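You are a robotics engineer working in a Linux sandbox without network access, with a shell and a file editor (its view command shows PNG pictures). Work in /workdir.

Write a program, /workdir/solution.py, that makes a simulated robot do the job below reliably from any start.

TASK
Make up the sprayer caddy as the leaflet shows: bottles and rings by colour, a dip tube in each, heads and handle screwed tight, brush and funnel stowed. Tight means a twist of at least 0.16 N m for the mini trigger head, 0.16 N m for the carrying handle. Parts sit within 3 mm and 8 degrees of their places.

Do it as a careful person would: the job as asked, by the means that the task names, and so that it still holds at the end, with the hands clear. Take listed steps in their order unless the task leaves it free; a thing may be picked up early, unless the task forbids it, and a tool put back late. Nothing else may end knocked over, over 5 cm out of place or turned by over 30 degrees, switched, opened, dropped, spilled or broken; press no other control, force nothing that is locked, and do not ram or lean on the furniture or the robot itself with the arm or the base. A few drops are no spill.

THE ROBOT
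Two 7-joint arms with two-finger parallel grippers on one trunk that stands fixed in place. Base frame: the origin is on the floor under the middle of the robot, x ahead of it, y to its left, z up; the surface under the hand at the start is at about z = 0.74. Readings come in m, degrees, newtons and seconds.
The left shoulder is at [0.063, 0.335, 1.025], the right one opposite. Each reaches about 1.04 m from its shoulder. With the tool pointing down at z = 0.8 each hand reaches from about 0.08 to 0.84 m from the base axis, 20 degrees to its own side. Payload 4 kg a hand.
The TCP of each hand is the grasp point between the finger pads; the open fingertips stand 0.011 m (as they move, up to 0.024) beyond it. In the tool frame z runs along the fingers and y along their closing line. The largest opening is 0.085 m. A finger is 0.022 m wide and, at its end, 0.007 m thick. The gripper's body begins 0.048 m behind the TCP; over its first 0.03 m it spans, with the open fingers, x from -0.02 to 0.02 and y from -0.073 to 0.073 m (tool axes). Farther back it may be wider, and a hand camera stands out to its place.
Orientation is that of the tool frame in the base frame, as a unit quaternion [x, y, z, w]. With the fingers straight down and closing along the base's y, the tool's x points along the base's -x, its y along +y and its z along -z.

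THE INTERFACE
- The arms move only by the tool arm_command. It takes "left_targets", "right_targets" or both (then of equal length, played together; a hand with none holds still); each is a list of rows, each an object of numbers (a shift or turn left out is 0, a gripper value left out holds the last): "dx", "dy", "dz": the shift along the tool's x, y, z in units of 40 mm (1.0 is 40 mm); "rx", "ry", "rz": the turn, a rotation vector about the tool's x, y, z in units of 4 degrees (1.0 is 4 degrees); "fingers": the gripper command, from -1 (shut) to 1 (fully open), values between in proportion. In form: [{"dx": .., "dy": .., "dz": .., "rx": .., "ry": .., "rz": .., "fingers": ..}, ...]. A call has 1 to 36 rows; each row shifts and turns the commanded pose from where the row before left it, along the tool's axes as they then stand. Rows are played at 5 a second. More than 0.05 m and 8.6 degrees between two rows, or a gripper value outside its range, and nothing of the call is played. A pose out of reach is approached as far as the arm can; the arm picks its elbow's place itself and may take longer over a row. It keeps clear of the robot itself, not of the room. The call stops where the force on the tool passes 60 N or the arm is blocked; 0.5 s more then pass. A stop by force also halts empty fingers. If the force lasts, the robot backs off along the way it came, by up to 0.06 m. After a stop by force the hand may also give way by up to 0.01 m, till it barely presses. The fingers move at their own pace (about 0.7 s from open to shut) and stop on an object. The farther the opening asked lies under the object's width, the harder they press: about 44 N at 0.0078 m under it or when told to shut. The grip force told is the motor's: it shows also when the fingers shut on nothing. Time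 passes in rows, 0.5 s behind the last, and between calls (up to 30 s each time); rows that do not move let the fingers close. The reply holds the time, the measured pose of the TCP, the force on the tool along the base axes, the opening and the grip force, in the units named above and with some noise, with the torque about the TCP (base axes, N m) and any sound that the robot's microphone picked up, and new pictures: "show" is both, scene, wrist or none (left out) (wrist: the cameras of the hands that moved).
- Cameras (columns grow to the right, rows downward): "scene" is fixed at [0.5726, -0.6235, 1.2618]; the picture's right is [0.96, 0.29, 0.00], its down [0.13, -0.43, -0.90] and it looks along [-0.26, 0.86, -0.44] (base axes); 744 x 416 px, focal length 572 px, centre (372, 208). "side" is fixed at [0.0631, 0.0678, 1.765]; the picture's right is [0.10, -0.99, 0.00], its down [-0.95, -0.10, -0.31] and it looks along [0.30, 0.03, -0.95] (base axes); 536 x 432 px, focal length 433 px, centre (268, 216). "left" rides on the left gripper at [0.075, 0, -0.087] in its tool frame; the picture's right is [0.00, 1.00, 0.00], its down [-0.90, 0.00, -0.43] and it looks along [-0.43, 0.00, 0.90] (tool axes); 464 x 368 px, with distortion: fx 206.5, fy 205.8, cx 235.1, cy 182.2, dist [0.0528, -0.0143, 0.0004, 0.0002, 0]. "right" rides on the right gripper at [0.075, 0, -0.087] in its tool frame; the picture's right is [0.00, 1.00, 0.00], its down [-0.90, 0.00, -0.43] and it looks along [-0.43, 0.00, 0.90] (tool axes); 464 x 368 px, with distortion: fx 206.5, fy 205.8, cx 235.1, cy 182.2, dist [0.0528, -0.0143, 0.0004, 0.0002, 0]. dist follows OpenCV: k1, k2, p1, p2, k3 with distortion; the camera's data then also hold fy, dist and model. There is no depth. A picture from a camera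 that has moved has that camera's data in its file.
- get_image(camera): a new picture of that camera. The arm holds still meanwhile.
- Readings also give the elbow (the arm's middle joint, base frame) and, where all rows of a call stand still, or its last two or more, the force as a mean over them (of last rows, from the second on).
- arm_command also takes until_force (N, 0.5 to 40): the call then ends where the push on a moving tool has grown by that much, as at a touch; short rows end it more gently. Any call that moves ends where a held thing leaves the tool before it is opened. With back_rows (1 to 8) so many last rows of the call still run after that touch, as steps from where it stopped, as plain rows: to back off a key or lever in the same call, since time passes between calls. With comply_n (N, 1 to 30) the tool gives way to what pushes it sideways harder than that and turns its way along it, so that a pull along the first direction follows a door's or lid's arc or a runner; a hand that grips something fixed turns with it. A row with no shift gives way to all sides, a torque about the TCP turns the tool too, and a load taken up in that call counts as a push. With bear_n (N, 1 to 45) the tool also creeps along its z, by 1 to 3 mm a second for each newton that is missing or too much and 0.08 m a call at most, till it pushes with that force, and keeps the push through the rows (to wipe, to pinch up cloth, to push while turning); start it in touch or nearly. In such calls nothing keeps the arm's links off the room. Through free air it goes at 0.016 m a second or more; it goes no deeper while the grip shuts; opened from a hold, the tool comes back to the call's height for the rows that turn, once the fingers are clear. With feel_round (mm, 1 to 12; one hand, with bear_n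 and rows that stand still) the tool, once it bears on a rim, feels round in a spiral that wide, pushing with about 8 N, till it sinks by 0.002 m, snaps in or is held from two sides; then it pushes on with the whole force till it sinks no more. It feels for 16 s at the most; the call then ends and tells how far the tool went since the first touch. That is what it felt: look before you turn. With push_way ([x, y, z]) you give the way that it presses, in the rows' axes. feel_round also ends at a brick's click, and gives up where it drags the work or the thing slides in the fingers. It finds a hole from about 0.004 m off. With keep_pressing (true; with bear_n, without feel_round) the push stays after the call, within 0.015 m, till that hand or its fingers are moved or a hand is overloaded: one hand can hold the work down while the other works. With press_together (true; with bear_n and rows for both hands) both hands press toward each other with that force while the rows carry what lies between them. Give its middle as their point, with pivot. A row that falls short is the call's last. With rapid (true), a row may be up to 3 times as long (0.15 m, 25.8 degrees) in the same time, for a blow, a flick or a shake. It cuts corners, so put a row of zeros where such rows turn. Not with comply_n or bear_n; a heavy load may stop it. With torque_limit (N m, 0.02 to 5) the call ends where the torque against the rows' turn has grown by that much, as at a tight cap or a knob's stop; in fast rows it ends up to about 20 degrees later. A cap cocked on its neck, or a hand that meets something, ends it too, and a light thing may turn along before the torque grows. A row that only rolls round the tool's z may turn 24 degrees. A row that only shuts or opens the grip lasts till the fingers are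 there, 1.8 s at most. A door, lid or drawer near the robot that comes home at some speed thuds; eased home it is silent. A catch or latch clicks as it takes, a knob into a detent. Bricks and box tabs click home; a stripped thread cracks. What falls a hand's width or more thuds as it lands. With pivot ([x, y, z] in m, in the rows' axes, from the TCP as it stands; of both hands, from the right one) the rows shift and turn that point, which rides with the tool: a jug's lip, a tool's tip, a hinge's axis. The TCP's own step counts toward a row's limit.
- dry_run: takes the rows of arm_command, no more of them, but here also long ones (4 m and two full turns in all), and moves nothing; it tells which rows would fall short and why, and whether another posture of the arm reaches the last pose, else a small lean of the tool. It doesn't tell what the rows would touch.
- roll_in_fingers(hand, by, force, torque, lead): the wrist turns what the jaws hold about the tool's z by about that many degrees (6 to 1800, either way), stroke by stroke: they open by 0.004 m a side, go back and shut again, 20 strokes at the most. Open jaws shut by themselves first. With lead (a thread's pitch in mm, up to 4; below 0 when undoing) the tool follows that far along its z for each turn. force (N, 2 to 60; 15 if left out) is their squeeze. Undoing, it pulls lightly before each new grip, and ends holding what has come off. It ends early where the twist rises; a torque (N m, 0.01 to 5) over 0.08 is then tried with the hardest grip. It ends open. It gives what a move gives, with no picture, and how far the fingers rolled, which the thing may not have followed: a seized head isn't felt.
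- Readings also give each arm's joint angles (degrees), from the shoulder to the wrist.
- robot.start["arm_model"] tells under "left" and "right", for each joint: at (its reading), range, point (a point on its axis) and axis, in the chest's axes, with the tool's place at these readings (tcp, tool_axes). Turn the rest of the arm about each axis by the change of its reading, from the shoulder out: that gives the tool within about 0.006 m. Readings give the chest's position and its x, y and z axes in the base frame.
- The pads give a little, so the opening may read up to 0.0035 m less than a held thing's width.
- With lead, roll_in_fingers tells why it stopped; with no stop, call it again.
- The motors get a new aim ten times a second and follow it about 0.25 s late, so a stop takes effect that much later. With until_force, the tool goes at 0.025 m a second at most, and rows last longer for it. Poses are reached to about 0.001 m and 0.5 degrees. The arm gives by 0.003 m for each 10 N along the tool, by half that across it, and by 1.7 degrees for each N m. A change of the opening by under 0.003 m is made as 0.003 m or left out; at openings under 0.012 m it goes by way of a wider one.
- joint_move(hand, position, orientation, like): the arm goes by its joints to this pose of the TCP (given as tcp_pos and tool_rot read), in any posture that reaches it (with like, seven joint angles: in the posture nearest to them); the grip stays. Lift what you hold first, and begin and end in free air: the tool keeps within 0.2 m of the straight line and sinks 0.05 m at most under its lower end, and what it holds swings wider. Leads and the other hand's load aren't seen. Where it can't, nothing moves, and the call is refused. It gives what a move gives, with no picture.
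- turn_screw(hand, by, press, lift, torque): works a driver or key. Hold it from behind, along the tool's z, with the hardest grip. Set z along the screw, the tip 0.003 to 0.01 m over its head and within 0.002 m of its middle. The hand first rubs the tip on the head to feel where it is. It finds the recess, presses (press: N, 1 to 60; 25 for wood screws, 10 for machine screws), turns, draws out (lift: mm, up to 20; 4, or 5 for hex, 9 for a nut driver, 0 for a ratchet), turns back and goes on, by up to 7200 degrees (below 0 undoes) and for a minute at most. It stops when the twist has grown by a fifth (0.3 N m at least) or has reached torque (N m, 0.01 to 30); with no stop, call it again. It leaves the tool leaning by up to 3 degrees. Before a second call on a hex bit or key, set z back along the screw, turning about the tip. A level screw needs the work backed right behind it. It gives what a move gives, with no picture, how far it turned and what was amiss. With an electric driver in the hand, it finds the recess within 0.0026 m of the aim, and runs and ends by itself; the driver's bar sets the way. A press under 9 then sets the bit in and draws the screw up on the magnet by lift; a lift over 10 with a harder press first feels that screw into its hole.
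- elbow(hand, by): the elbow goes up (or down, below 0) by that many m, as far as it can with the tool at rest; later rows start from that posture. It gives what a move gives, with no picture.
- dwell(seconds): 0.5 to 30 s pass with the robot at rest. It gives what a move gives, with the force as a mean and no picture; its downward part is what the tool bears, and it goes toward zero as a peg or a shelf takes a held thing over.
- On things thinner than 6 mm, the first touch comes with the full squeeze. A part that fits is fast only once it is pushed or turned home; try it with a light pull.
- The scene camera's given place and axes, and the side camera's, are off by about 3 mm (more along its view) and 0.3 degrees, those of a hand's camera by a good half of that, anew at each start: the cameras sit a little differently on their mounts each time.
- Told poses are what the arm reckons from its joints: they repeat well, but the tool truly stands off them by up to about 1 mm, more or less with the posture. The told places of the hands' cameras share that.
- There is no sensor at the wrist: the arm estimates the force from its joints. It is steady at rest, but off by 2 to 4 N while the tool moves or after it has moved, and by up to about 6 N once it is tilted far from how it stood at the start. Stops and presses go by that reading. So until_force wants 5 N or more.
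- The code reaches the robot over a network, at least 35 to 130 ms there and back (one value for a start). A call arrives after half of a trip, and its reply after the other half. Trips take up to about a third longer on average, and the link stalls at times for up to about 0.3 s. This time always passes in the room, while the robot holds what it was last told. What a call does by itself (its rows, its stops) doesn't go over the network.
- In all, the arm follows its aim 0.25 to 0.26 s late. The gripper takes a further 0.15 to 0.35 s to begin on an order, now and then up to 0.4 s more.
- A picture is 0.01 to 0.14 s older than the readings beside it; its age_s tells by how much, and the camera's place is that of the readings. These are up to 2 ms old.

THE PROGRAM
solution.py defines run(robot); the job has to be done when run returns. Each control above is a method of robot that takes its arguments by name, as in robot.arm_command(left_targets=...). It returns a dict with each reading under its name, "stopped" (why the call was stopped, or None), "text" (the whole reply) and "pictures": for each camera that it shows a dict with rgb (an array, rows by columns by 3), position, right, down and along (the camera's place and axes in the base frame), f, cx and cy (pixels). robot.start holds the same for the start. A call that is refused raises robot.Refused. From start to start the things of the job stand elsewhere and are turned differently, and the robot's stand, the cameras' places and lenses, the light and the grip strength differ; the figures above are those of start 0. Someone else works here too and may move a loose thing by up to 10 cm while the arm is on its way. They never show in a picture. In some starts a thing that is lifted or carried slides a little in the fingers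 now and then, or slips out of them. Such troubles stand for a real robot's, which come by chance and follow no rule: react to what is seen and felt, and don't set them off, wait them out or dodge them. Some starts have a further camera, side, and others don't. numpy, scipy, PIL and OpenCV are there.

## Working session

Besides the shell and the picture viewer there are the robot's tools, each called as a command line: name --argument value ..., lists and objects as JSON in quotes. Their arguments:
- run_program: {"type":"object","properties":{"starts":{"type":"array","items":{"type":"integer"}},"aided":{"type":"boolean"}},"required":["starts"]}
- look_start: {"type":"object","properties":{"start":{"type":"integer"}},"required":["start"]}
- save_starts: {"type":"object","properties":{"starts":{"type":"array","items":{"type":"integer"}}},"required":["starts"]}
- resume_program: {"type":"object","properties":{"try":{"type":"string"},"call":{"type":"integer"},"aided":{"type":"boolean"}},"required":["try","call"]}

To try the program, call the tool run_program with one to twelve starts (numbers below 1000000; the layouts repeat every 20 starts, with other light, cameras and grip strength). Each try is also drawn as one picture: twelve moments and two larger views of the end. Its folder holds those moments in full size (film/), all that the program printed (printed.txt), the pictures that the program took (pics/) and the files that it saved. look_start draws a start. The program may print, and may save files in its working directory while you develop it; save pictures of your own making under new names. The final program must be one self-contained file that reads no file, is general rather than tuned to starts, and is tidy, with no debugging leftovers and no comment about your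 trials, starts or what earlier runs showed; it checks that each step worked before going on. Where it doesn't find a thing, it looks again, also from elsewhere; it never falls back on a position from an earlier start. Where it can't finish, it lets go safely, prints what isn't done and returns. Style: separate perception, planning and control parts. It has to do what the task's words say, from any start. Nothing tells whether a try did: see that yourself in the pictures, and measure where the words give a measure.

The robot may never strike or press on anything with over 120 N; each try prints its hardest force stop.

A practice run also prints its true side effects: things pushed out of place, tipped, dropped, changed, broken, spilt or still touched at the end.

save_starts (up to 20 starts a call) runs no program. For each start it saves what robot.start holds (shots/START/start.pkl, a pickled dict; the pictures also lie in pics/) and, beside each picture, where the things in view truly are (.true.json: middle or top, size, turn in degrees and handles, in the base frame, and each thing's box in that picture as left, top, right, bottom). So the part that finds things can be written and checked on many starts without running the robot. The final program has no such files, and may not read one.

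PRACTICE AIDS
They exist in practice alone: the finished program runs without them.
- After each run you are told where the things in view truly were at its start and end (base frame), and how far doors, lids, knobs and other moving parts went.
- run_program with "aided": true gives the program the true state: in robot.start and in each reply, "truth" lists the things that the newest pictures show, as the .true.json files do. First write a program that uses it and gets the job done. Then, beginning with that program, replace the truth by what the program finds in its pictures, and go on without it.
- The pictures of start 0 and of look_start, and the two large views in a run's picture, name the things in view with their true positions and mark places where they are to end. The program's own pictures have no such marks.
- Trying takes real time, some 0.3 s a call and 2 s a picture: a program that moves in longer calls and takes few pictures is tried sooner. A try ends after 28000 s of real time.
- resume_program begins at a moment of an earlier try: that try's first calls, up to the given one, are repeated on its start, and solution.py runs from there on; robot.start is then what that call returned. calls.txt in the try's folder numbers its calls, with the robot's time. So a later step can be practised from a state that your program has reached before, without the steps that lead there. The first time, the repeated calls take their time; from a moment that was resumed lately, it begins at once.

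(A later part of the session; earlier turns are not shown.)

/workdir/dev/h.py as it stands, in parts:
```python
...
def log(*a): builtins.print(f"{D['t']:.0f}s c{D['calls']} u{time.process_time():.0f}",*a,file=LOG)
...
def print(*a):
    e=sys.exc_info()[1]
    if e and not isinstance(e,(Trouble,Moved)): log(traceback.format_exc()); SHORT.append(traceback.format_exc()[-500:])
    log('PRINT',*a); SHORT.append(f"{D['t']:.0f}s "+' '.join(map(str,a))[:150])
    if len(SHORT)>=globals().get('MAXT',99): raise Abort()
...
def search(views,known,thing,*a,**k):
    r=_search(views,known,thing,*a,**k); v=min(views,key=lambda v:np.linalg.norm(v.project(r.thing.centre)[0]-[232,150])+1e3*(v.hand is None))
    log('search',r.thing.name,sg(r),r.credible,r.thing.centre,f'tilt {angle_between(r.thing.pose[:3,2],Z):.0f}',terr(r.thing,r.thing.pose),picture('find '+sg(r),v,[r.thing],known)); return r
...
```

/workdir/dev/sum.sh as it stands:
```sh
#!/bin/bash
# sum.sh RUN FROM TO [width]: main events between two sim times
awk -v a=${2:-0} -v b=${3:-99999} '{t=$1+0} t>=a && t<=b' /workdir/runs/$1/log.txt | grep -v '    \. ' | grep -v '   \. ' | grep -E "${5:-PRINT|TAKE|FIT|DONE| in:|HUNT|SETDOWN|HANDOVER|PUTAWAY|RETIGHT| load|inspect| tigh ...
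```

View /workdir/runs/025_start0/film.png

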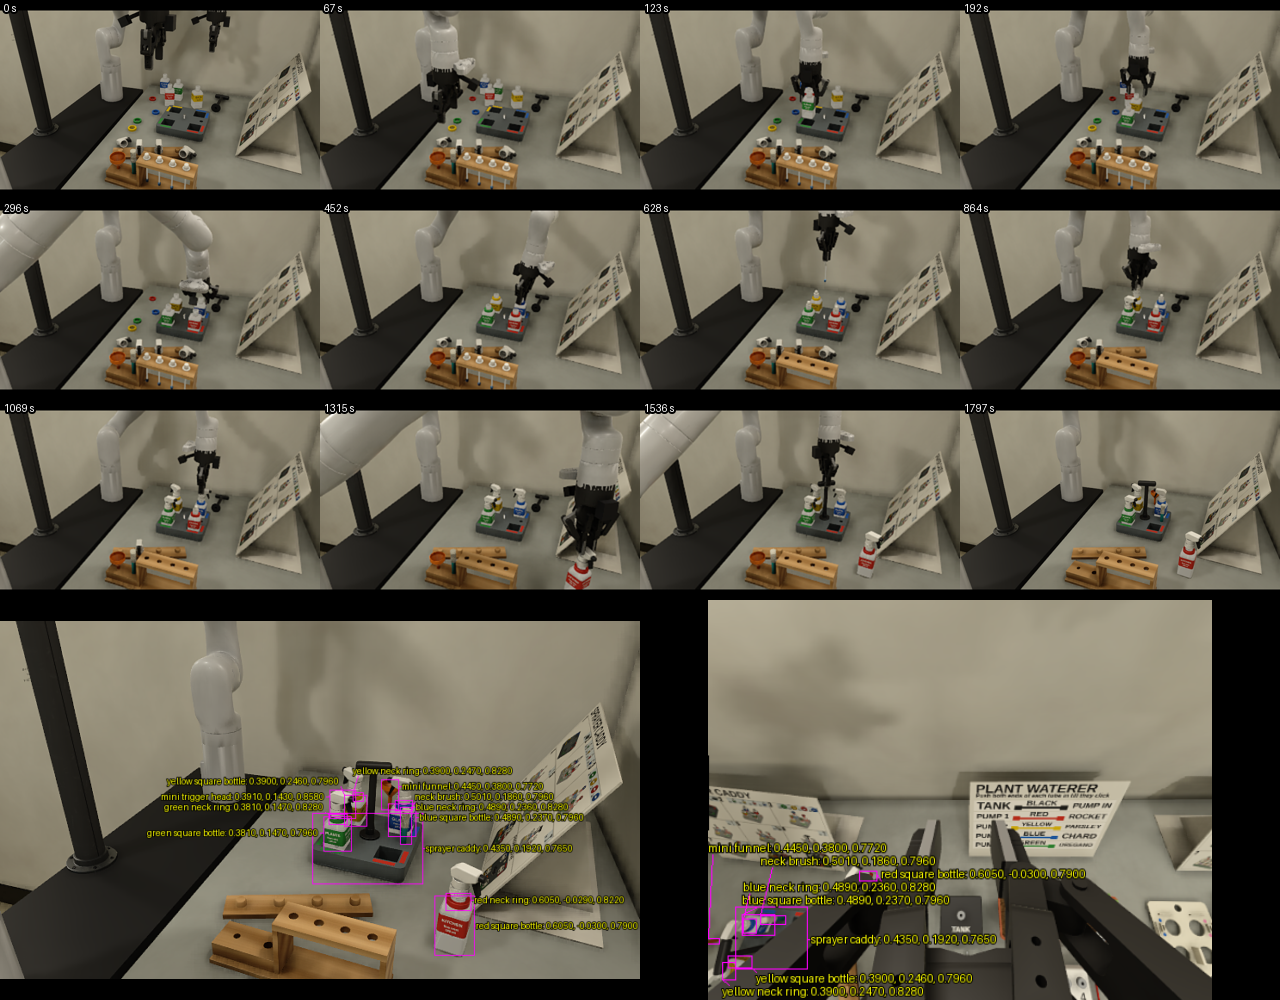

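```bash
cd /workdir && awk '{t=$1+0} t>=1170 && t<=1304' runs/025_start0/log.txt | grep -v '    \. off' | grep -vE "recheck (head|rack|board|brush|funnel|handle)" | cut -c1-150 | sed -e 's/arm_c//' -e "s/{'until_force': //" -e 's/ q \[.*//' | head -120
```

```text
1170s c674 u82    .  r 9 12.0} [ 0.3319 -0.025   0.8498] F [-1.1, 0.6, -0.6] Mz 0.15 w 0.032 0.1
1171s c675 u82    .  r 2  [ 0.3319 -0.0252  0.8501] F [-1.2, 0.6, -0.8] Mz 0.16 w 0.032 0.1
1173s c677 u83    .  r 1 12.0} [ 0.3319 -0.0252  0.85  ] F [-1.1, 0.5, -0.5] Mz 0.15 w 0.032 0.0
1175s c678 u83    .  r 10 7.0} [ 0.3315 -0.0258  0.805 ] F [-1.0, 0.2, -0.4] Mz 0.22 w 0.032 0.1
1177s c679 u83    .  r 1  [ 0.3315 -0.0258  0.8049] F [-0.9, 0.2, -0.5] Mz 0.21 w 0.018 30.9
1179s c680 u83    .  r 5 12.0} [ 0.3309 -0.0256  0.8448] F [-1.6, -0.4, -1.0] Mz 0.18 w 0.018 30.4
1180s c681 u83    .  r 2  [ 0.3309 -0.0257  0.8444] F [-1.6, -0.3, -0.9] Mz 0.21 w 0.018 30.4
1180s c682 u83  load head m-0.21 s0.64 d[2.3 0.5 0.2] r[-0.   1.5 -0.3] [ 2.6  0.5 54.1]  v118  px2.5 ov136
1180s c682 u83 FIT head at the red pocket right tilt 1 w18 at [0.4819 0.1323 0.8962] cost 0.04 open 0.032 rise 0.025
1183s c683 u83    .  r 10  [0.5529 0.1077 0.9619] F [-1.0, -1.0, -0.1] Mz 0.01 w 0.018 29.9
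1184s c684 u83    .  r 2  [0.5525 0.108  0.9616] F [-0.7, -1.0, 0.1] Mz 0.03 w 0.018 30.4
1184s c685 u83  recheck caddy True m-0.24 s0.82 d[-1.8  2.8  0. ] r[ 0.  -0.   0.8] truth-est [ 1.  -1.7  0. ] tilt 0 v119 
1184s c685 u83  aim [0.4804 0.1376 0.842 ] d[0.6 0.9 0. ] r[0. 0. 0.] ov137
1185s c686 u83    .  r 2  [0.482  0.1365 0.9421] F [0.5, -0.4, -0.3] Mz -0.15 w 0.018 30.7
1187s c687 u83    .  r 2 12.0} [0.4809 0.1366 0.9231] F [-0.7, -0.1, 0.1] Mz 0.2 w 0.018 30.6
1188s c688 u83    .  r 2  [0.4809 0.1368 0.9236] F [-0.7, 0.1, 0.1] Mz 0.21 w 0.018 30.3
1188s c689 u83  recheck caddy True m-0.23 s0.74 d[0.2 0.  0. ] r[-0.  0. -0.] truth-est [ 0.7 -1.8  0. ] tilt 0 v120 
1188s c689 u83  load head m-0.33 s0.61 d[ 1.5  0.7 -0.1] r[-0.1  1.6  0.2] [ 1.9  0.7 53.8]  v120  px1.2 ov138
1188s c689 u83  aim [0.4804 0.1376 0.842 ] d[0.5 1.  0. ] r[0. 0. 0.] ov139
1189s c690 u83    .  r 1 12.0} [0.4814 0.1369 0.9177] F [0.2, 0.5, -0.1] Mz 0.12 w 0.018 29.9
1192s c691 u83    .  r 19 7.0} [0.4809 0.1369 0.905 ] F [0.2, 0.6, 0.8] Mz 0.21 w 0.018 30.5
1193s c692 u83    .  r 1  [0.4809 0.1367 0.9074] F [-0.3, 0.2, -0.3] Mz 0.17 w 0.018 30.3
1194s c693 u83    .  r 1 12.0} [0.4797 0.1378 0.9068] F [0.2, 0.1, -0.3] Mz 0.2 w 0.018 30.9
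1196s c694 u83    .  r 12 7.0} [0.481  0.1371 0.905 ] F [-0.5, 0.5, 0.5] Mz 0.08 w 0.018 30.4
1197s c695 u83    .  r 1  [0.4799 0.1367 0.9077] F [0.8, 0.9, -0.9] Mz 0.15 w 0.018 30.3
1198s c696 u83    .  r 1 12.0} [0.481  0.137  0.9061] F [-0.2, 1.2, -1.0] Mz 0.1 w 0.018 30.0
1201s c697 u83    .  r 12 7.0} [0.4819 0.1362 0.9   ] F [-0.2, 0.2, 0.1] Mz 0.24 w 0.018 30.2
1202s c698 u83    .  r 1  [0.4817 0.1359 0.9017] F [0.5, -0.2, -0.3] Mz 0.18 w 0.018 30.9
1202s c699 u83    .  r 1 12.0} [0.4802 0.1359 0.9018] F [1.0, -0.2, -1.3] Mz 0.1 w 0.018 29.9
1204s c700 u83    .  r 9 7.0} [0.4804 0.1362 0.8997] F [1.2, -1.0, 0.8] Mz 0.29 w 0.018 31.1
1205s c701 u83    .  r 1  [0.4797 0.1364 0.9009] F [2.2, -1.0, -1.8] Mz 0.09 w 0.018 30.2
1206s c702 u83    .  r 1 12.0} [0.481  0.137  0.9017] F [2.0, -1.2, 0.3] Mz 0.04 w 0.018 30.7
1208s c703 u83    .  r 8 7.0} [0.4812 0.1371 0.9   ] F [2.4, -1.6, 0.2] Mz -0.05 w 0.018 29.9
1209s c704 u83    .  r 1  [0.4814 0.1374 0.9014] F [2.0, -1.2, -1.2] Mz -0.02 w 0.018 30.5
1210s c705 u83    .  r 1 12.0} [0.4811 0.1363 0.9016] F [0.9, -1.3, -0.5] Mz -0.04 w 0.018 30.4
1212s c706 u83    .  r 9 7.0} [0.4803 0.1368 0.9   ] F [-0.6, 0.0, -0.6] Mz 0.08 w 0.018 31.0
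1213s c707 u83    .  r 1  [0.4804 0.1365 0.902 ] F [-0.4, -0.4, -0.9] Mz 0.15 w 0.018 30.2
1214s c708 u83    .  r 1 12.0} [0.4811 0.1374 0.9017] F [0.1, -0.7, -1.0] Mz 0.21 w 0.018 31.1
1216s c709 u83    .  r 9 7.0} [0.4813 0.1372 0.9001] F [0.5, 0.2, 0.5] Mz 0.16 w 0.018 30.9
1217s c710 u83    .  r 1  [0.4807 0.1375 0.9016] F [0.6, 0.5, -1.8] Mz 0.04 w 0.018 31.0
1218s c711 u83    .  r 1 12.0} [0.4796 0.1371 0.9015] F [2.3, -1.4, 0.3] Mz 0.09 w 0.018 30.1
1220s c712 u83    .  r 9 7.0} [0.4796 0.1375 0.9   ] F [0.6, -0.3, 0.3] Mz 0.03 w 0.018 30.4
1221s c713 u83    .  r 1  [0.4795 0.1374 0.9009] F [2.2, -1.3, -1.8] Mz 0.0 w 0.018 30.9
1222s c714 u83    .  r 1 12.0} [0.4814 0.1366 0.902 ] F [0.5, -0.9, -0.2] Mz 0.06 w 0.018 30.4
1224s c715 u83    .  r 9 7.0} [0.4812 0.1366 0.9   ] F [1.0, 0.4, -0.1] Mz -0.08 w 0.018 30.4
1225s c716 u83    .  r 1  [0.4815 0.1365 0.9018] F [-0.5, 0.4, -1.2] Mz -0.06 w 0.018 30.1
1226s c717 u83    .  r 1 12.0} [0.4796 0.1361 0.9025] F [0.2, 0.7, -0.2] Mz 0.0 w 0.018 30.2
1228s c718 u83    .  r 9 7.0} [0.4798 0.137  0.9   ] F [-0.7, 0.0, 0.3] Mz 0.19 w 0.018 29.8
1229s c719 u83    .  r 1  [0.4799 0.137  0.9021] F [-0.1, -0.2, -0.8] Mz 0.12 w 0.018 30.4
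1230s c720 u83    .  r 1 12.0} [0.4816 0.1367 0.9016] F [-1.0, 0.5, -0.5] Mz 0.07 w 0.018 30.0
1232s c721 u83    .  r 9 7.0} [0.4817 0.1368 0.9   ] F [-2.1, 0.9, 0.5] Mz 0.01 w 0.018 30.4
1232s c722 u84    .  r 1  [0.4821 0.137  0.9011] F [-1.9, 0.7, -1.1] Mz -0.03 w 0.018 30.3
1233s c723 u84    .  r 1 12.0} [0.4808 0.1354 0.9022] F [0.0, 0.8, 0.0] Mz -0.04 w 0.018 30.8
1236s c724 u84    .  r 9 7.0} [0.4796 0.1363 0.8999] F [-0.5, -0.7, 0.5] Mz -0.04 w 0.018 30.2
1236s c725 u84    .  r 1  [0.4796 0.1361 0.902 ] F [0.0, 0.0, -0.8] Mz -0.1 w 0.018 30.6
1237s c726 u84    .  r 1 12.0} [0.4819 0.1371 0.901 ] F [-0.6, 0.1, -0.4] Mz 0.08 w 0.018 30.0
1239s c727 u84    .  r 8 7.0} [0.4819 0.1374 0.9002] F [-1.3, 0.0, 0.3] Mz 0.21 w 0.018 30.6
1240s c728 u84    .  r 1  [0.4818 0.137  0.902 ] F [-0.7, 1.2, -1.2] Mz 0.13 w 0.018 30.6
1240s c728 u84  in: head False calls 39 d[1.  0.2 6.2] r[-0.1  0.2  0.1] seat [0.4804 0.1376 0.842 ]
1242s c729 u84    .  r 5 12.0} [0.4811 0.1377 0.9416] F [0.2, 0.3, -0.1] Mz 0.02 w 0.018 30.3
1242s c729 u84 PRINT Trouble: the head at the red pocket does not go in.
1243s c730 u84    .  l 2  [0.5618 0.3447 1.42  ] F [2.3, 0.3, 0.7] Mz -0.2 w 0.0328 0.1
1244s c731 u84    .  r 2  [0.481  0.1375 0.9408] F [0.1, 0.3, -0.6] Mz 0.04 w 0.018 30.6
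1244s c731 u84 FIT head at the red pocket right tilt 1 w18 at [0.4799 0.1358 0.8958] cost 0.08 open 0.032 rise 0.025
1246s c732 u84    .  r 4  [0.5301 0.0788 0.9604] F [-0.6, 0.8, -1.0] Mz 0.08 w 0.018 30.3
1247s c733 u84    .  r 2  [0.5302 0.0788 0.9606] F [-0.8, 0.1, -1.7] Mz 0.05 w 0.018 30.2
1247s c734 u84  recheck caddy True m-0.01 s0.78 d[-0.1  0.5  0. ] r[-0.  -0.  -0.3] truth-est [-0.2 -1.3  0. ] tilt 0 v121 
1247s c734 u84  aim [0.4801 0.1361 0.842 ] d[ 0.5 -0.9  0. ] r[0. 0. 0.] ov140
1248s c735 u84    .  r 2  [0.4808 0.1347 0.9395] F [-0.8, 0.1, -0.6] Mz 0.16 w 0.018 30.8
1249s c736 u84    .  r 2 12.0} [0.48   0.1356 0.9278] F [0.4, 0.3, 4.7] Mz 0.22 w 0.018 30.8
1250s c737 u84    .  r 2  [0.48   0.1357 0.9278] F [0.5, 0.3, 5.0] Mz 0.22 w 0.018 30.7
1250s c738 u84  recheck caddy True m-0.11 s0.72 d[-0.1  0.1  0. ] r[ 0.  0. -0.] truth-est [-0.1 -1.4  0. ] tilt 0 v122 
1250s c738 u84  load head m-0.20 s0.74 d[3.  0.7 1.1] r[-0.3  5.1 -0.4] [ 3.3  0.7 55. ]  v122 SLID px1.9 ov141
1250s c738 u84  aim [0.4809 0.1366 0.842 ] d[ 1.4 -0.5  0. ] r[0. 0. 0.] ov142
1252s c739 u84    .  r 1 12.0} [0.4785 0.14   0.9275] F [-1.9, 0.2, 12.2] Mz -0.04 w 0.018 30.5
1253s c740 u84    .  r 2  [0.4785 0.1398 0.9275] F [-1.5, -0.3, 11.6] Mz -0.06 w 0.018 30.1
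1253s c741 u84  recheck caddy True m-0.12 s0.70 d[0.1 0.  0. ] r[-0. -0.  0.] truth-est [-0.2 -1.4  0. ] tilt 0 v123 
1253s c741 u84  load head m-0.22 s0.74 d[-0.5  0.4  0.6] r[0.8 0.5 0.8] [ 2.8  1.1 55.7]  v123  px1.0 ov143
1253s c741 u85  aim [0.4807 0.1361 0.842 ] d[ 1. -1.  0.] r[0. 0. 0.] ov144
1254s c742 u85    .  r 1 12.0} [0.4784 0.1378 0.9271] F [-3.4, -0.8, 19.7] Mz 0.01 w 0.018 30.4
1255s c743 u85    .  r 19 7.0} [0.4785 0.1374 0.9272] F [-0.2, -0.2, 0.4] Mz 0.04 w 0.018 30.2
1256s c744 u85    .  r 1  [0.4783 0.1375 0.9282] F [-0.3, 0.8, -0.3] Mz -0.19 w 0.018 30.2
1257s c745 u85    .  r 1 12.0} [0.4769 0.1361 0.9287] F [0.8, 0.8, -1.0] Mz -0.13 w 0.018 30.6
1259s c746 u85    .  r 20 7.0} [0.4768 0.1365 0.9267] F [-0.5, 0.1, 1.1] Mz -0.04 w 0.018 29.8
1260s c747 u85    .  r 1  [0.4769 0.1364 0.9291] F [-0.9, 0.5, -0.7] Mz -0.01 w 0.018 30.1
1261s c748 u85    .  r 1 12.0} [0.4791 0.1372 0.9294] F [-0.9, 0.2, 0.0] Mz 0.08 w 0.018 30.7
1263s c749 u85    .  r 19 7.0} [0.4789 0.1379 0.9269] F [-0.2, -2.0, -0.4] Mz 0.09 w 0.018 30.9
1264s c750 u85    .  r 1  [0.4787 0.1382 0.9289] F [-0.1, 1.0, -1.6] Mz 0.15 w 0.018 31.1
1265s c751 u85    .  r 1 12.0} [0.4776 0.1348 0.9287] F [0.0, 1.1, -0.8] Mz 0.08 w 0.018 30.6
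1267s c752 u85    .  r 20 7.0} [0.4775 0.136  0.9268] F [-0.6, -0.3, 0.1] Mz -0.11 w 0.018 30.2
1268s c753 u85    .  r 1  [0.4775 0.136  0.9288] F [0.1, -0.5, -0.4] Mz 0.0 w 0.018 30.1
1269s c754 u85    .  r 1 12.0} [0.4781 0.1378 0.9287] F [-1.6, -0.1, -0.5] Mz 0.22 w 0.018 30.1
1271s c755 u85    .  r 19 7.0} [0.4779 0.138  0.9267] F [-0.9, 0.0, 0.0] Mz 0.27 w 0.018 30.1
1272s c756 u85    .  r 1  [0.4788 0.1381 0.9285] F [-0.8, -0.1, -1.0] Mz 0.41 w 0.018 30.5
1272s c757 u85    .  r 1 12.0} [0.4785 0.1363 0.9286] F [0.0, 0.9, -1.1] Mz 0.14 w 0.018 30.5
1275s c758 u85    .  r 19 7.0} [0.4783 0.1354 0.927 ] F [-0.8, 0.2, -0.4] Mz 0.04 w 0.018 30.3
1275s c759 u85    .  r 1  [0.4784 0.1355 0.9288] F [-0.5, 0.2, -1.4] Mz 0.09 w 0.018 30.5
1276s c760 u85    .  r 1 12.0} [0.4771 0.1385 0.928 ] F [0.0, -0.9, -0.9] Mz 0.09 w 0.018 30.1
1278s c761 u85    .  r 20 7.0} [0.4777 0.1386 0.9267] F [0.1, 0.7, 0.3] Mz -0.03 w 0.018 30.7
1279s c762 u85    .  r 1  [0.478  0.1385 0.9287] F [-0.1, 1.1, -1.6] Mz 0.03 w 0.018 30.7
1280s c763 u85    .  r 1 12.0} [0.476  0.1382 0.9288] F [-0.5, 0.0, -0.9] Mz 0.02 w 0.018 30.7
1282s c764 u85    .  r 19 7.0} [0.4764 0.1385 0.9268] F [0.3, 0.4, -0.1] Mz 0.1 w 0.018 30.6
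1283s c765 u85    .  r 1  [0.4765 0.1386 0.9287] F [0.9, 0.4, -0.7] Mz 0.03 w 0.018 30.8
1284s c766 u85    .  r 1 12.0} [0.479  0.1351 0.9288] F [0.0, 0.6, -1.0] Mz 0.21 w 0.018 30.3
1286s c767 u85    .  r 19 7.0} [0.4787 0.1356 0.9268] F [-0.7, 0.2, 0.3] Mz -0.05 w 0.018 30.4
1287s c768 u85    .  r 1  [0.4786 0.1356 0.9288] F [0.3, 0.7, -1.6] Mz 0.14 w 0.018 30.5
1288s c769 u85    .  r 1 12.0} [0.4761 0.1368 0.9289] F [-0.9, 0.6, -2.0] Mz 0.11 w 0.018 30.5
1290s c770 u85    .  r 19 7.0} [0.4761 0.1378 0.9266] F [-1.0, -0.5, 1.0] Mz 0.03 w 0.018 30.7
1290s c771 u85    .  r 1  [0.4759 0.1378 0.9287] F [-0.7, -1.1, -0.6] Mz 0.26 w 0.018 30.2
1291s c772 u85    .  r 1 12.0} [0.4802 0.1357 0.9286] F [0.5, 0.4, -2.0] Mz 0.05 w 0.018 30.2
1293s c773 u85    .  r 19 7.0} [0.4799 0.1366 0.9269] F [-1.1, -0.4, -0.2] Mz 0.14 w 0.018 30.6
1294s c774 u85    .  r 1  [0.4798 0.1364 0.9289] F [0.4, -0.7, -0.6] Mz -0.09 w 0.018 30.7
1295s c775 u85    .  r 1 12.0} [0.4763 0.1363 0.928 ] F [-0.4, 0.1, -1.5] Mz 0.01 w 0.018 30.6
1297s c776 u85    .  r 20 7.0} [0.4751 0.1366 0.927 ] F [0.0, -0.3, 1.0] Mz 0.23 w 0.018 30.3
1298s c777 u85    .  r 1  [0.4753 0.1367 0.9292] F [-0.3, 0.0, -0.5] Mz 0.0 w 0.018 30.4
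1298s c778 u85    .  r 1 12.0} [0.4807 0.1363 0.9278] F [-0.7, 0.4, -1.5] Mz 0.06 w 0.018 30.8
1301s c779 u85    .  r 20 7.0} [0.4793 0.1382 0.9269] F [-0.2, -0.2, 0.3] Mz 0.11 w 0.018 30.0
1302s c780 u85    .  r 1  [0.4793 0.1382 0.9285] F [0.1, 0.2, -0.8] Mz 0.13 w 0.018 30.4
1302s c780 u85  in: head False calls 39 d[ 1.5  1.2 30.8] r[ 0.  -0.2  0. ] seat [0.4807 0.1361 0.842 ]
1303s c781 u85    .  r 4 12.0} [0.4786 0.1368 0.9422] F [0.2, -0.1, -1.1] Mz 0.02 w 0.018 30.9
```

```bash
cd /workdir && cat > dev/taps.py <<'EOF'
import re,sys,glob
kind=sys.argv[2]
for f in sorted(glob.glob(f'/workdir/runs/{sys.argv[1]}*/log.txt')):
    zs=[];on=False;loads=[]
    for l in open(f):
        if ' FIT '+kind in l: on=True; zs=[]; loads=[]
        if on and ' load ' in l: m=re.search(r's(0\.\d+) d\[.*?\] r\[(.*?)\] \[(.*?)\]',l); loads.append((m.group(1),m.group(3).split(),'S'*('SLID' in l)))
        if on and "until_force': 7.0" in l: zs.append([float(x) for x in re.search(r"\} \[(.*?)\]",l).group(1).split()])
        if on and ' in: '+kind in l:
            d=[float(x) for x in re.search(r'd\[(.*?)\]',l).group(1).split()]; ok='True' in l
            z0=zs[-1][2]*1000-(d[2] if ok else d[2]-2)
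            print(f.split('/')[3],l.split()[0],ok,' '.join(f'{z[2]*1000-z0:.1f}' for z in zs),'| xy',d[:2],loads[-1] if loads else '',end=''); on=False
            if not ok or kind not in('head','handle'): print()
        if ' tight '+kind in l: print('  ',l.split('turned')[1].split()[0])
        elif 'PRINT' in l and ('does not get' in l or 'lost its' in l or 'turn' in l): print('  ',l.strip()[:90])
EOF
python3 dev/taps.py 025 head
```

```text
025_start0 721s True 1.1 | xy [0.5, -0.1] ('0.73', ['-5.8', '0.5', '55.1'], '')   752
025_start0 862s True 7.3 7.7 1.4 | xy [-0.3, -0.0] ('0.74', ['-0.4', '0.3', '53.1'], '')   751
025_start0 1061s True 2.3 | xy [0.0, 0.1] ('0.81', ['-0.5', '0.', '51.9'], '')   754
025_start0 1240s False 9.0 9.0 4.0 3.7 4.0 4.0 4.1 4.0 4.0 4.0 4.0 3.9 4.2 | xy [1.0, 0.2] ('0.61', ['1.9', '0.7', '53.8'], '')
025_start0 1302s False 29.1 28.6 28.8 28.7 28.6 28.9 28.6 28.7 28.7 28.5 28.8 28.9 28.8 | xy [1.5, 1.2] ('0.74', ['2.8', '1.1', '55.7'], '')
025_start1 668s True 0.9 | xy [0.6, -0.4] ('0.65', ['0.4', '-0.5', '53.3'], '')   728
025_start1 859s True 0.5 | xy [0.6, 0.0] ('0.74', ['-0.', '-1.1', '53.4'], '')   765
025_start1 1026s True 1.1 | xy [1.1, -0.5] ('0.75', ['-0.4', '-0.6', '53.3'], '')   721
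025_start1 1151s True 1.1 | xy [0.6, 0.0] ('0.63', ['-0.1', '-0.2', '53.6'], '')   729
025_start2 676s True 0.6 | xy [0.3, -0.3] ('0.71', ['0.3', '0.8', '53.6'], '')   724
025_start2 798s True 0.7 | xy [0.2, -0.0] ('0.71', ['-0.', '-0.5', '53.1'], '')   762
025_start2 953s True 7.6 6.5 5.9 5.9 0.5 | xy [1.0, 0.2] ('0.79', ['1.5', '-0.9', '53.2'], '')   729
025_start2 1112s True 6.1 0.6 | xy [1.0, 0.6] ('0.82', ['0.3', '-0.4', '51.2'], 'S')   725
025_start3 724s True 7.6 5.4 0.8 | xy [-0.5, -0.3] ('0.82', ['0.7', '1.1', '53.9'], 'S')   761
025_start3 858s True 6.0 0.6 | xy [-0.6, 0.3] ('0.69', ['-0.2', '0.', '53.4'], '')   759
025_start3 993s True 5.3 5.4 5.5 0.4 | xy [-0.6, -0.4] ('0.63', ['-0.2', '-0.2', '53.7'], '')   763
025_start3 1159s True 8.6 1.8 | xy [0.8, 0.7] ('0.68', ['0.2', '0.3', '54.4'], '')   725
025_start4 695s True 2.3 | xy [0.1, 0.0] ('0.73', ['-1.7', '-0.1', '53.4'], '')   761
025_start4 866s True 1.7 | xy [0.2, -0.4] ('0.82', ['1.4', '-0.1', '53.4'], '')   721
025_start4 1052s True 10.1 10.2 10.3 9.7 10.0 10.1 8.3 2.9 | xy [2.0, -0.4] ('0.74', ['0.', '0.2', '52.5'], 'S')   751
025_start4 1221s True 1.5 | xy [0.4, 0.1] ('0.83', ['-0.2', '-0.1', '53.5'], '')   763
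025_start5 673s True 8.5 7.9 8.5 1.6 | xy [-0.9, 0.1] ('0.85', ['0.9', '-0.3', '51.3'], '')   766
025_start5 830s True 0.9 | xy [0.0, 0.7] ('0.79', ['0.3', '-0.2', '53.5'], '')   753
025_start5 1000s True 6.6 1.7 | xy [-0.2, 0.7] ('0.79', ['-2.2', '0.1', '52.7'], 'S')   740
025_start5 1215s True 7.2 7.1 7.9 1.1 | xy [0.6, 1.0] ('0.76', ['1.3', '0.3', '52.6'], 'S')   762
025_start6 697s True 1.7 | xy [0.1, 0.2] ('0.73', ['-1.2', '-0.9', '53.5'], '')   725
025_start6 832s True 6.3 0.8 | xy [-0.3, -0.1] ('0.64', ['0.9', '0.7', '53.5'], '')   763
025_start6 1002s True 1.2 | xy [0.7, -0.9] ('0.77', ['-2.3', '-0.1', '53.5'], '')   721
025_start6 1172s True 0.9 | xy [0.5, -0.2] ('0.74', ['-1.6', '0.3', '52.9'], '')   755
025_start7 802s False 8.1 7.8 9.6 7.7 7.8 9.5 7.7 6.7 8.0 9.2 9.7 9.1 9.7 | xy [1.0, 1.3] ('0.66', ['1.6', '-0.9', '52.5'], '')
025_start7 843s True 6.4 6.6 8.2 6.6 6.5 6.5 1.6 | xy [-0.9, 1.3] ('0.77', ['-0.4', '-1.1', '53.'], '')   749
025_start7 1004s True 2.7 | xy [1.3, -0.4] ('0.71', ['3.1', '-0.3', '52.1'], '')   844
025_start7 1210s True 0.1 | xy [0.6, -0.7] ('0.83', ['0.3', '1.3', '53.5'], 'S')   725
025_start7 1331s True 1.0 | xy [0.1, -0.1] ('0.70', ['1.1', '0.1', '53.4'], '')   757
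025_start8 671s True 1.3 | xy [0.1, -0.6] ('0.83', ['0.4', '0.4', '53.'], '')   721
025_start8 817s True 1.2 | xy [0.0, -0.0] ('0.81', ['-0.9', '0.6', '52.5'], '')   753
025_start8 986s False 5.5 7.3 5.6 5.5 5.5 5.5 6.9 7.1 7.3 7.1 7.3 7.1 5.6 | xy [1.6, -0.6] ('0.73', ['-0.', '-0.8', '52.9'], '')
025_start8 1046s False 7.4 7.9 9.8 7.9 9.8 9.2 9.6 9.6 9.3 9.8 9.4 9.8 9.5 | xy [1.9, -2.5] ('0.67', ['0.9', '-0.4', '53.1'], '')
025_start8 1111s True 0.6 | xy [-0.6, -0.1] ('0.74', ['-0.4', '0.1', '53.'], '')   771
025_start8 1294s True 7.8 7.6 -3.1 | xy [1.9, -2.0] ('0.79', ['-0.4', '0.3', '53.8'], '')   1319s c792 u77 PRINT Trouble: the left hand lost its grip.
025_start9 1084s True 6.0 7.1 7.8 0.9 | xy [-0.7, -0.7] ('0.73', ['-2.2', '-1.5', '55.7'], '')   763
025_start9 1278s True 7.5 2.1 | xy [-0.6, 0.9] ('0.77', ['4.8', '0.8', '50.3'], '')   771
025_start9 1463s True 7.3 6.6 7.5 6.6 2.2 | xy [-0.4, 1.1] ('0.72', ['1.7', '-1.5', '52.4'], 'S')   1055
```

```bash
cd /workdir && dev/sum.sh 025_start8 1110 1900 175 "PRINT|TAKE|FIT|DONE| in:|HUNT|SETDOWN|HANDOVER|PUTAWAY|RETIGHT| load|inspect| tight|offered|search|recheck caddy|False| aim| wind" | grep -v "wind [6-9][0-9][0-9]\.\|wind 10[0-9][0-9]\." | head -110
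```

```text
1111s c687 u72  in: head True calls 2 d[-0.6 -0.1  0.6] r[ 0.3  0.3 -0.1] seat [0.621  0.0811 0.842 ]
1113s c688 u72   wind 40.0 twist 0.07 w0.0179
1118s c689 u72   wind 169.7 twist 0.05 w0.0179
1136s c695 u72   wind 359.6 twist 0.05 w0.0179
1153s c701 u73   wind 539.5 twist 0.0 w0.0179
1207s c732 u74  tight head from -60 turned 771 spin -111
1213s c737 u74  recheck caddy True m-0.59 s0.26 d[0. 0. 0.] r[0. 0. 0.] truth-est [ 7.3 16.4  0. ] tilt 0 v117 
1213s c737 u74  inspect head at the blue pocket False m-0.05 s0.73 d[3.2 3.7 1.7] r[ 0.1 -0.2 -0. ]  v117 ov137
1213s c737 u74 DONE head at the blue pocket
1213s c737 u75 TAKE head right tilt 19 w27 at [ 0.6896 -0.1032  0.7745] cost 0.28 open 0.041 rise 0.016 0.0015
1240s c751 u75  load head m-0.28 s0.72 d[-0.2  0.3 -0.2] r[0.3 1.5 0.4] [-4.9  0.3 18.1] truth-est [-0.7  0.6 -0.7] tilt 97 v120  px0.7 ov140
1240s c751 u76 HANDOVER head left [ 0.5224 -0.0185  1.0175] 0.24
1256s c759 u76  offered head m-0.24 s0.78 d[-1.5 -0.7  1.5] r[ 0.3  4.7 -0.1] v122 ov141
1272s c767 u76  load head m-0.30 s0.84 d[-0.8 -0.4  0.3] r[ 0.3  0.4 -0.7] [-0.8 -0.4 53.7] truth-est [ 0.1 -0.8 -0.8] tilt 81 v123  px1.0 ov142
1272s c767 u76 FIT head at the red pocket left tilt 1 w18 at [0.5358 0.0297 0.8957] cost 0.05 open 0.032 rise 0.025
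1278s c770 u76  recheck caddy True m-0.59 s0.15 d[0. 0. 0.] r[0. 0. 0.] truth-est [ 7.3 16.4  0. ] tilt 0 v124 
1278s c770 u77  aim [0.5327 0.0276 0.842 ] d[-2.1 -1.4  0. ] r[0. 0. 0.] ov143
1281s c774 u77  recheck caddy True m-0.58 s0.22 d[0. 0. 0.] r[0. 0. 0.] truth-est [ 7.3 16.4  0. ] tilt 0 v125 
1281s c774 u77  load head m-0.27 s0.79 d[-0.4  0.3  0.4] r[-0.1  0.  -0.5] [-0.4  0.3 53.8] truth-est [ 0.1  0.1 -0.9] tilt 1 v125  px1.1 ov144
1281s c774 u77  aim [0.5333 0.0289 0.842 ] d[-1.5 -0.1  0. ] r[0. 0. 0.] ov145
1294s c782 u77  in: head True calls 8 d[ 1.9 -2.  -3.1] r[-0.5 -0.  -0.4] seat [0.5333 0.0289 0.842 ]
1297s c783 u77   wind 40.1 twist 0.12 w0.0179
1305s c784 u77   wind 269.8 twist 0.03 w0.0184
1319s c792 u77 PRINT Trouble: the left hand lost its grip.
1332s c805 u77 RETIGHTEN head at the red pocket
1339s c815 u80  recheck caddy False m-0.72 s0.15 d[0. 0. 0.] r[0. 0. 0.] truth-est [29.3 36.4  0. ] tilt 0 v131 ov146
1339s c815 u80 PRINT Not where it was: caddy.
1350s c825 u81 search caddy m-0.01 s0.64 True [0.5812 0.1344 0.8144] tilt 0 truth-est [ -0.2  -0.4 -49.4] tilt 0 ov147
1350s c825 u81 HUNT caddy None 0
1350s c825 u81 RETIGHTEN head at the red pocket
1359s c835 u82  recheck caddy True m0.08 s0.76 d[-0.2 -0.3  0. ] r[ 0.  0. -0.] truth-est [-0.1 -0.2  0. ] tilt 0 v137 
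1359s c835 u83  inspect head at the red pocket False m-0.79 s0.32 d[ 1.1 -1.3 -0.9] r[ -1.1   1.  -14.1]  v137 ov148
1359s c835 u83 PRINT Trouble: no way to get hold of the head at the red pocket.
1363s c837 u83 RETIGHTEN head at the red pocket
1371s c847 u84  recheck caddy True m0.10 s0.75 d[0.  0.1 0. ] r[ 0. -0.  0.] truth-est [-0.1 -0.2  0. ] tilt 0 v140 
1371s c847 u86  inspect head at the red pocket False m-0.78 s0.33 d[ 0.9 -1.2 -1. ] r[ -1.    1.1 -13.4]  v140 ov149
1371s c847 u86 PRINT Trouble: no way to get hold of the head at the red pocket.
1375s c849 u86 RETIGHTEN head at the red pocket
1385s c859 u86  recheck caddy True m0.08 s0.76 d[ 0.1 -0.   0. ] r[-0.  0. -0.] truth-est [-0.2 -0.2  0. ] tilt 0 v143 
1385s c859 u88  inspect head at the red pocket False m-0.79 s0.34 d[ 1.5 -0.9  0.6] r[ -0.3   0.9 -14.3]  v143 ov150
1385s c859 u88 PRINT Trouble: no way to get hold of the head at the red pocket.
1389s c861 u88 RETIGHTEN head at the red pocket
1397s c871 u88  recheck caddy True m0.08 s0.75 d[0.1 0.  0. ] r[ 0.  0. -0.] truth-est [-0.2 -0.2  0. ] tilt 0 v146 
1397s c871 u90  inspect head at the red pocket False m-0.78 s0.32 d[ 1.6 -0.4  0.9] r[  0.7   0.9 -14.5]  v146 ov151
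1397s c871 u90 PRINT Trouble: no way to get hold of the head at the red pocket.
1400s c873 u91 TAKE handle right tilt 37 w14 at [0.6689 0.3231 0.7675] cost 0.74 open 0.028 rise 0.016 0.0015
1423s c887 u92 PRINT Not where it was: handle.
1423s c887 u94 TAKE handle right tilt 54 w14 at [0.6462 0.3129 0.7755] cost 0.42 open 0.028 rise 0.016 0.0015
1441s c900 u94 PRINT Not where it was: handle.
1441s c900 u99 TAKE handle left tilt 3 w14 at [0.6791 0.3331 0.7729] cost 0.16 open 0.028 rise 0.016 0.0015
1474s c918 u99  load handle m0.40 s0.84 d[0.2 1.  1.1] r[-0.4  0.8 -0.1] [-100.5    1.    20.2]  v157  px1.7 ov162
1474s c918 u100 SETDOWN handle left tilt 89 w14 at [0.3751 0.0939 0.8408] cost 0.48 open 0.028 rise 0.015
1484s c926 u100  load handle m0.36 s0.84 d[ 0.1  0.5 -0.3] r[-2.4  0.4  0.3] [-100.6    0.5   18.7]  v159  px1.5 ov163
1492s c930 u100 TAKE handle left tilt 0 w16 at [0.385  0.11   0.8954] cost 0.12 open 0.030 rise 0.016 0.0015
1514s c945 u101  load handle m0.35 s0.69 d[1.9 0.6 0.1] r[-0.2  0.1  0.1] [  1.2   0.6 155.8]  v162  px2.0 ov166
1514s c945 u101 FIT handle left tilt 0 w16 at [0.5818 0.1336 0.9373] cost 0.00 open 0.030 rise 0.015
1524s c949 u101  recheck caddy True m-0.29 s0.71 d[0.2 1.3 0. ] r[-0.   0.  -0.1] truth-est [-0.4 -1.5  0. ] tilt 0 v163 
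1524s c949 u101  aim [0.5814 0.1355 0.7815] d[0. 0. 0.] r[0. 0. 0.] ov167
1532s c953 u101  recheck caddy True m0.01 s0.70 d[ 0.1 -0.5  0. ] r[ 0.  -0.   0.1] truth-est [-0.5 -1.   0. ] tilt 0 v164 
1532s c953 u101  load handle m0.34 s0.77 d[0.3 1.3 0.4] r[-0.2 -0.2  0.1] [ -0.3   1.3 156.1]  v164  px1.5 ov168
1532s c953 u101  aim [0.5815 0.135  0.7815] d[0. 0. 0.] r[0. 0. 0.] ov169
1541s c958 u101  in: handle True calls 5 d[-0.6  0.9  1.8] r[ 0.3  0.1 -0.1] seat [0.5815 0.135  0.7815]
1543s c959 u101   wind 40.0 twist 0.08 w0.0179
1551s c960 u101   wind 290.2 twist -0.02 w0.0179
1554s c961 u101   wind 330.1 twist 0.06 w0.0179
1571s c967 u102   wind 509.8 twist 0.05 w0.0179
1647s c1000 u103  tight handle from 90 turned 1084 spin 86
1653s c1005 u103  recheck caddy True m-0.35 s0.74 d[-0.6  0.8  0. ] r[ 0.  0. -4.] truth-est [0.1 0.2 0. ] tilt 0 v165 
1653s c1005 u103  inspect handle True m0.10 s0.76 d[ 0.5 -2.1  1.9] r[-0.5  0.1 -0. ]  v165 ov170
1653s c1005 u103 DONE handle
1653s c1005 u104 TAKE funnel left tilt 4 w5 at [ 0.3925 -0.1924  0.8273] cost 0.43 open 0.019 rise 0.032 0.0015
1676s c1022 u105  load funnel m0.20 s0.77 d[-0.9  0.3 -0.1] r[ 0.4 -1.   0. ] [ -0.9 -19.4  80.1] truth-est [-0.4  0.1 -1.5] tilt 1 v169  px1.1 ov174
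1676s c1022 u105 FIT funnel left tilt 1 w5 at [0.5438 0.2078 0.8363] cost 0.78 open 0.019 rise 0.025
1683s c1027 u105  recheck caddy True m-0.09 s0.73 d[0.1 0.5 0. ] r[0.  0.  0.1] truth-est [-0.  -0.3  0. ] tilt 0 v170 
1683s c1027 u105  aim [0.5581 0.1961 0.746 ] d[0. 0. 0.] r[0. 0. 0.] ov175
1692s c1031 u105 PRINT Trouble: the left hand met something on its way.
1694s c1033 u106 FIT funnel left tilt 1 w5 at [0.5438 0.2082 0.8363] cost 1.02 open 0.019 rise 0.025
1698s c1038 u106  recheck caddy True m-0.03 s0.72 d[-0.2 -0.   0. ] r[-0. -0. -0.] truth-est [ 0.2 -0.3  0. ] tilt 0 v171 
1698s c1038 u106  aim [0.5579 0.196  0.746 ] d[0. 0. 0.] r[0. 0. 0.] ov176
1707s c1042 u106 PRINT Trouble: the left hand met something on its way.
1709s c1044 u106 FIT funnel left tilt 1 w5 at [0.5436 0.2082 0.8363] cost 1.32 open 0.019 rise 0.025
1714s c1049 u106  recheck caddy True m-0.05 s0.75 d[ 0.1 -0.1  0. ] r[-0. -0.  0.] truth-est [ 0.1 -0.1  0. ] tilt 0 v172 
1714s c1049 u106  aim [0.558  0.1959 0.746 ] d[0. 0. 0.] r[0. 0. 0.] ov177
1723s c1053 u106 PRINT Trouble: the left hand met something on its way.
1725s c1055 u107 FIT funnel left tilt 1 w5 at [0.5437 0.2081 0.8363] cost 1.62 open 0.019 rise 0.025
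1731s c1060 u107  recheck caddy True m-0.05 s0.72 d[ 0.1 -0.2  0. ] r[ 0.  0. -0.] truth-est [0.  0.1 0. ] tilt 0 v173 
1731s c1060 u107  aim [0.5581 0.1956 0.746 ] d[0. 0. 0.] r[0. 0. 0.] ov178
1741s c1064 u108 PRINT Trouble: the left hand met something on its way.
1743s c1066 u109 FIT funnel left tilt 1 w5 at [0.5438 0.2078 0.8363] cost 1.92 open 0.019 rise 0.025
1749s c1071 u109  recheck caddy True m-0.08 s0.74 d[-0.   0.3  0. ] r[-0. -0. -0.] truth-est [ 0.1 -0.2  0. ] tilt 0 v174 
1749s c1071 u109  aim [0.558 0.196 0.746] d[0. 0. 0.] r[0. 0. 0.] ov179
1758s c1075 u109 PRINT Trouble: the left hand met something on its way.
1760s c1077 u110 FIT funnel left tilt 1 w5 at [0.5437 0.2082 0.8363] cost 2.22 open 0.019 rise 0.025
1766s c1082 u110  recheck caddy True m-0.04 s0.75 d[-0.1 -0.1  0. ] r[0. 0. 0.] truth-est [ 0.2 -0.1  0. ] tilt 0 v175 
1766s c1082 u110  aim [0.5579 0.1958 0.746 ] d[0. 0. 0.] r[0. 0. 0.] ov180
1774s c1086 u110 PRINT Trouble: the left hand met something on its way.
1776s c1088 u111 FIT funnel left tilt 1 w5 at [0.5436 0.208  0.8363] cost 2.52 open 0.019 rise 0.025
1783s c1093 u112  recheck caddy True m-0.05 s0.77 d[-0.9  0.1  0. ] r[-0.  -0.   0.6] truth-est [ 0.  -0.2  0. ] tilt 0 v176 
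1783s c1093 u112  aim [0.5564 0.1957 0.746 ] d[0. 0. 0.] r[0. 0. 0.] ov181
1792s c1097 u112 PRINT Trouble: the left hand met something on its way.
1794s c1099 u113 FIT funnel left tilt 1 w5 at [0.542  0.2078 0.8363] cost 2.82 open 0.019 rise 0.025
1799s c1104 u113  recheck caddy True m-0.05 s0.73 d[-0.1  0.1  0. ] r[0. 0. 0.] truth-est [ 0.1 -0.3  0. ] tilt 0 v177 
1799s c1104 u113  aim [0.5563 0.1958 0.746 ] d[0. 0. 0.] r[0. 0. 0.] ov182
1807s c1108 u113 PRINT Trouble: the left hand met something on its way.
1809s c1110 u113 PUTAWAY funnel
1813s c1112 u113 PRINT Trouble: the funnel slipped out of the left hand.
1828s c1124 u114 search funnel m0.52 s0.87 True [ 0.4883 -0.012   0.7546] tilt 73 truth-est [-0.3  0.  -1.6] tilt 72 ov183
1828s c1124 u114 HUNT funnel None 0
1828s c1124 u116 TAKE brush right tilt 15 w15 at [ 0.4623 -0.1954  0.8545] cost 0.36 open 0.029 rise 0.032 0.0015
1853s c1138 u117  load brush m-0.52 s0.72 d[-0.2 -0.1 -0.1] r[-0.2 -0.3 -0.1] [-26.4  -0.1 102.8] truth-est [2.2 0.6 0.2] tilt 1 v183  px0.6 ov186
```

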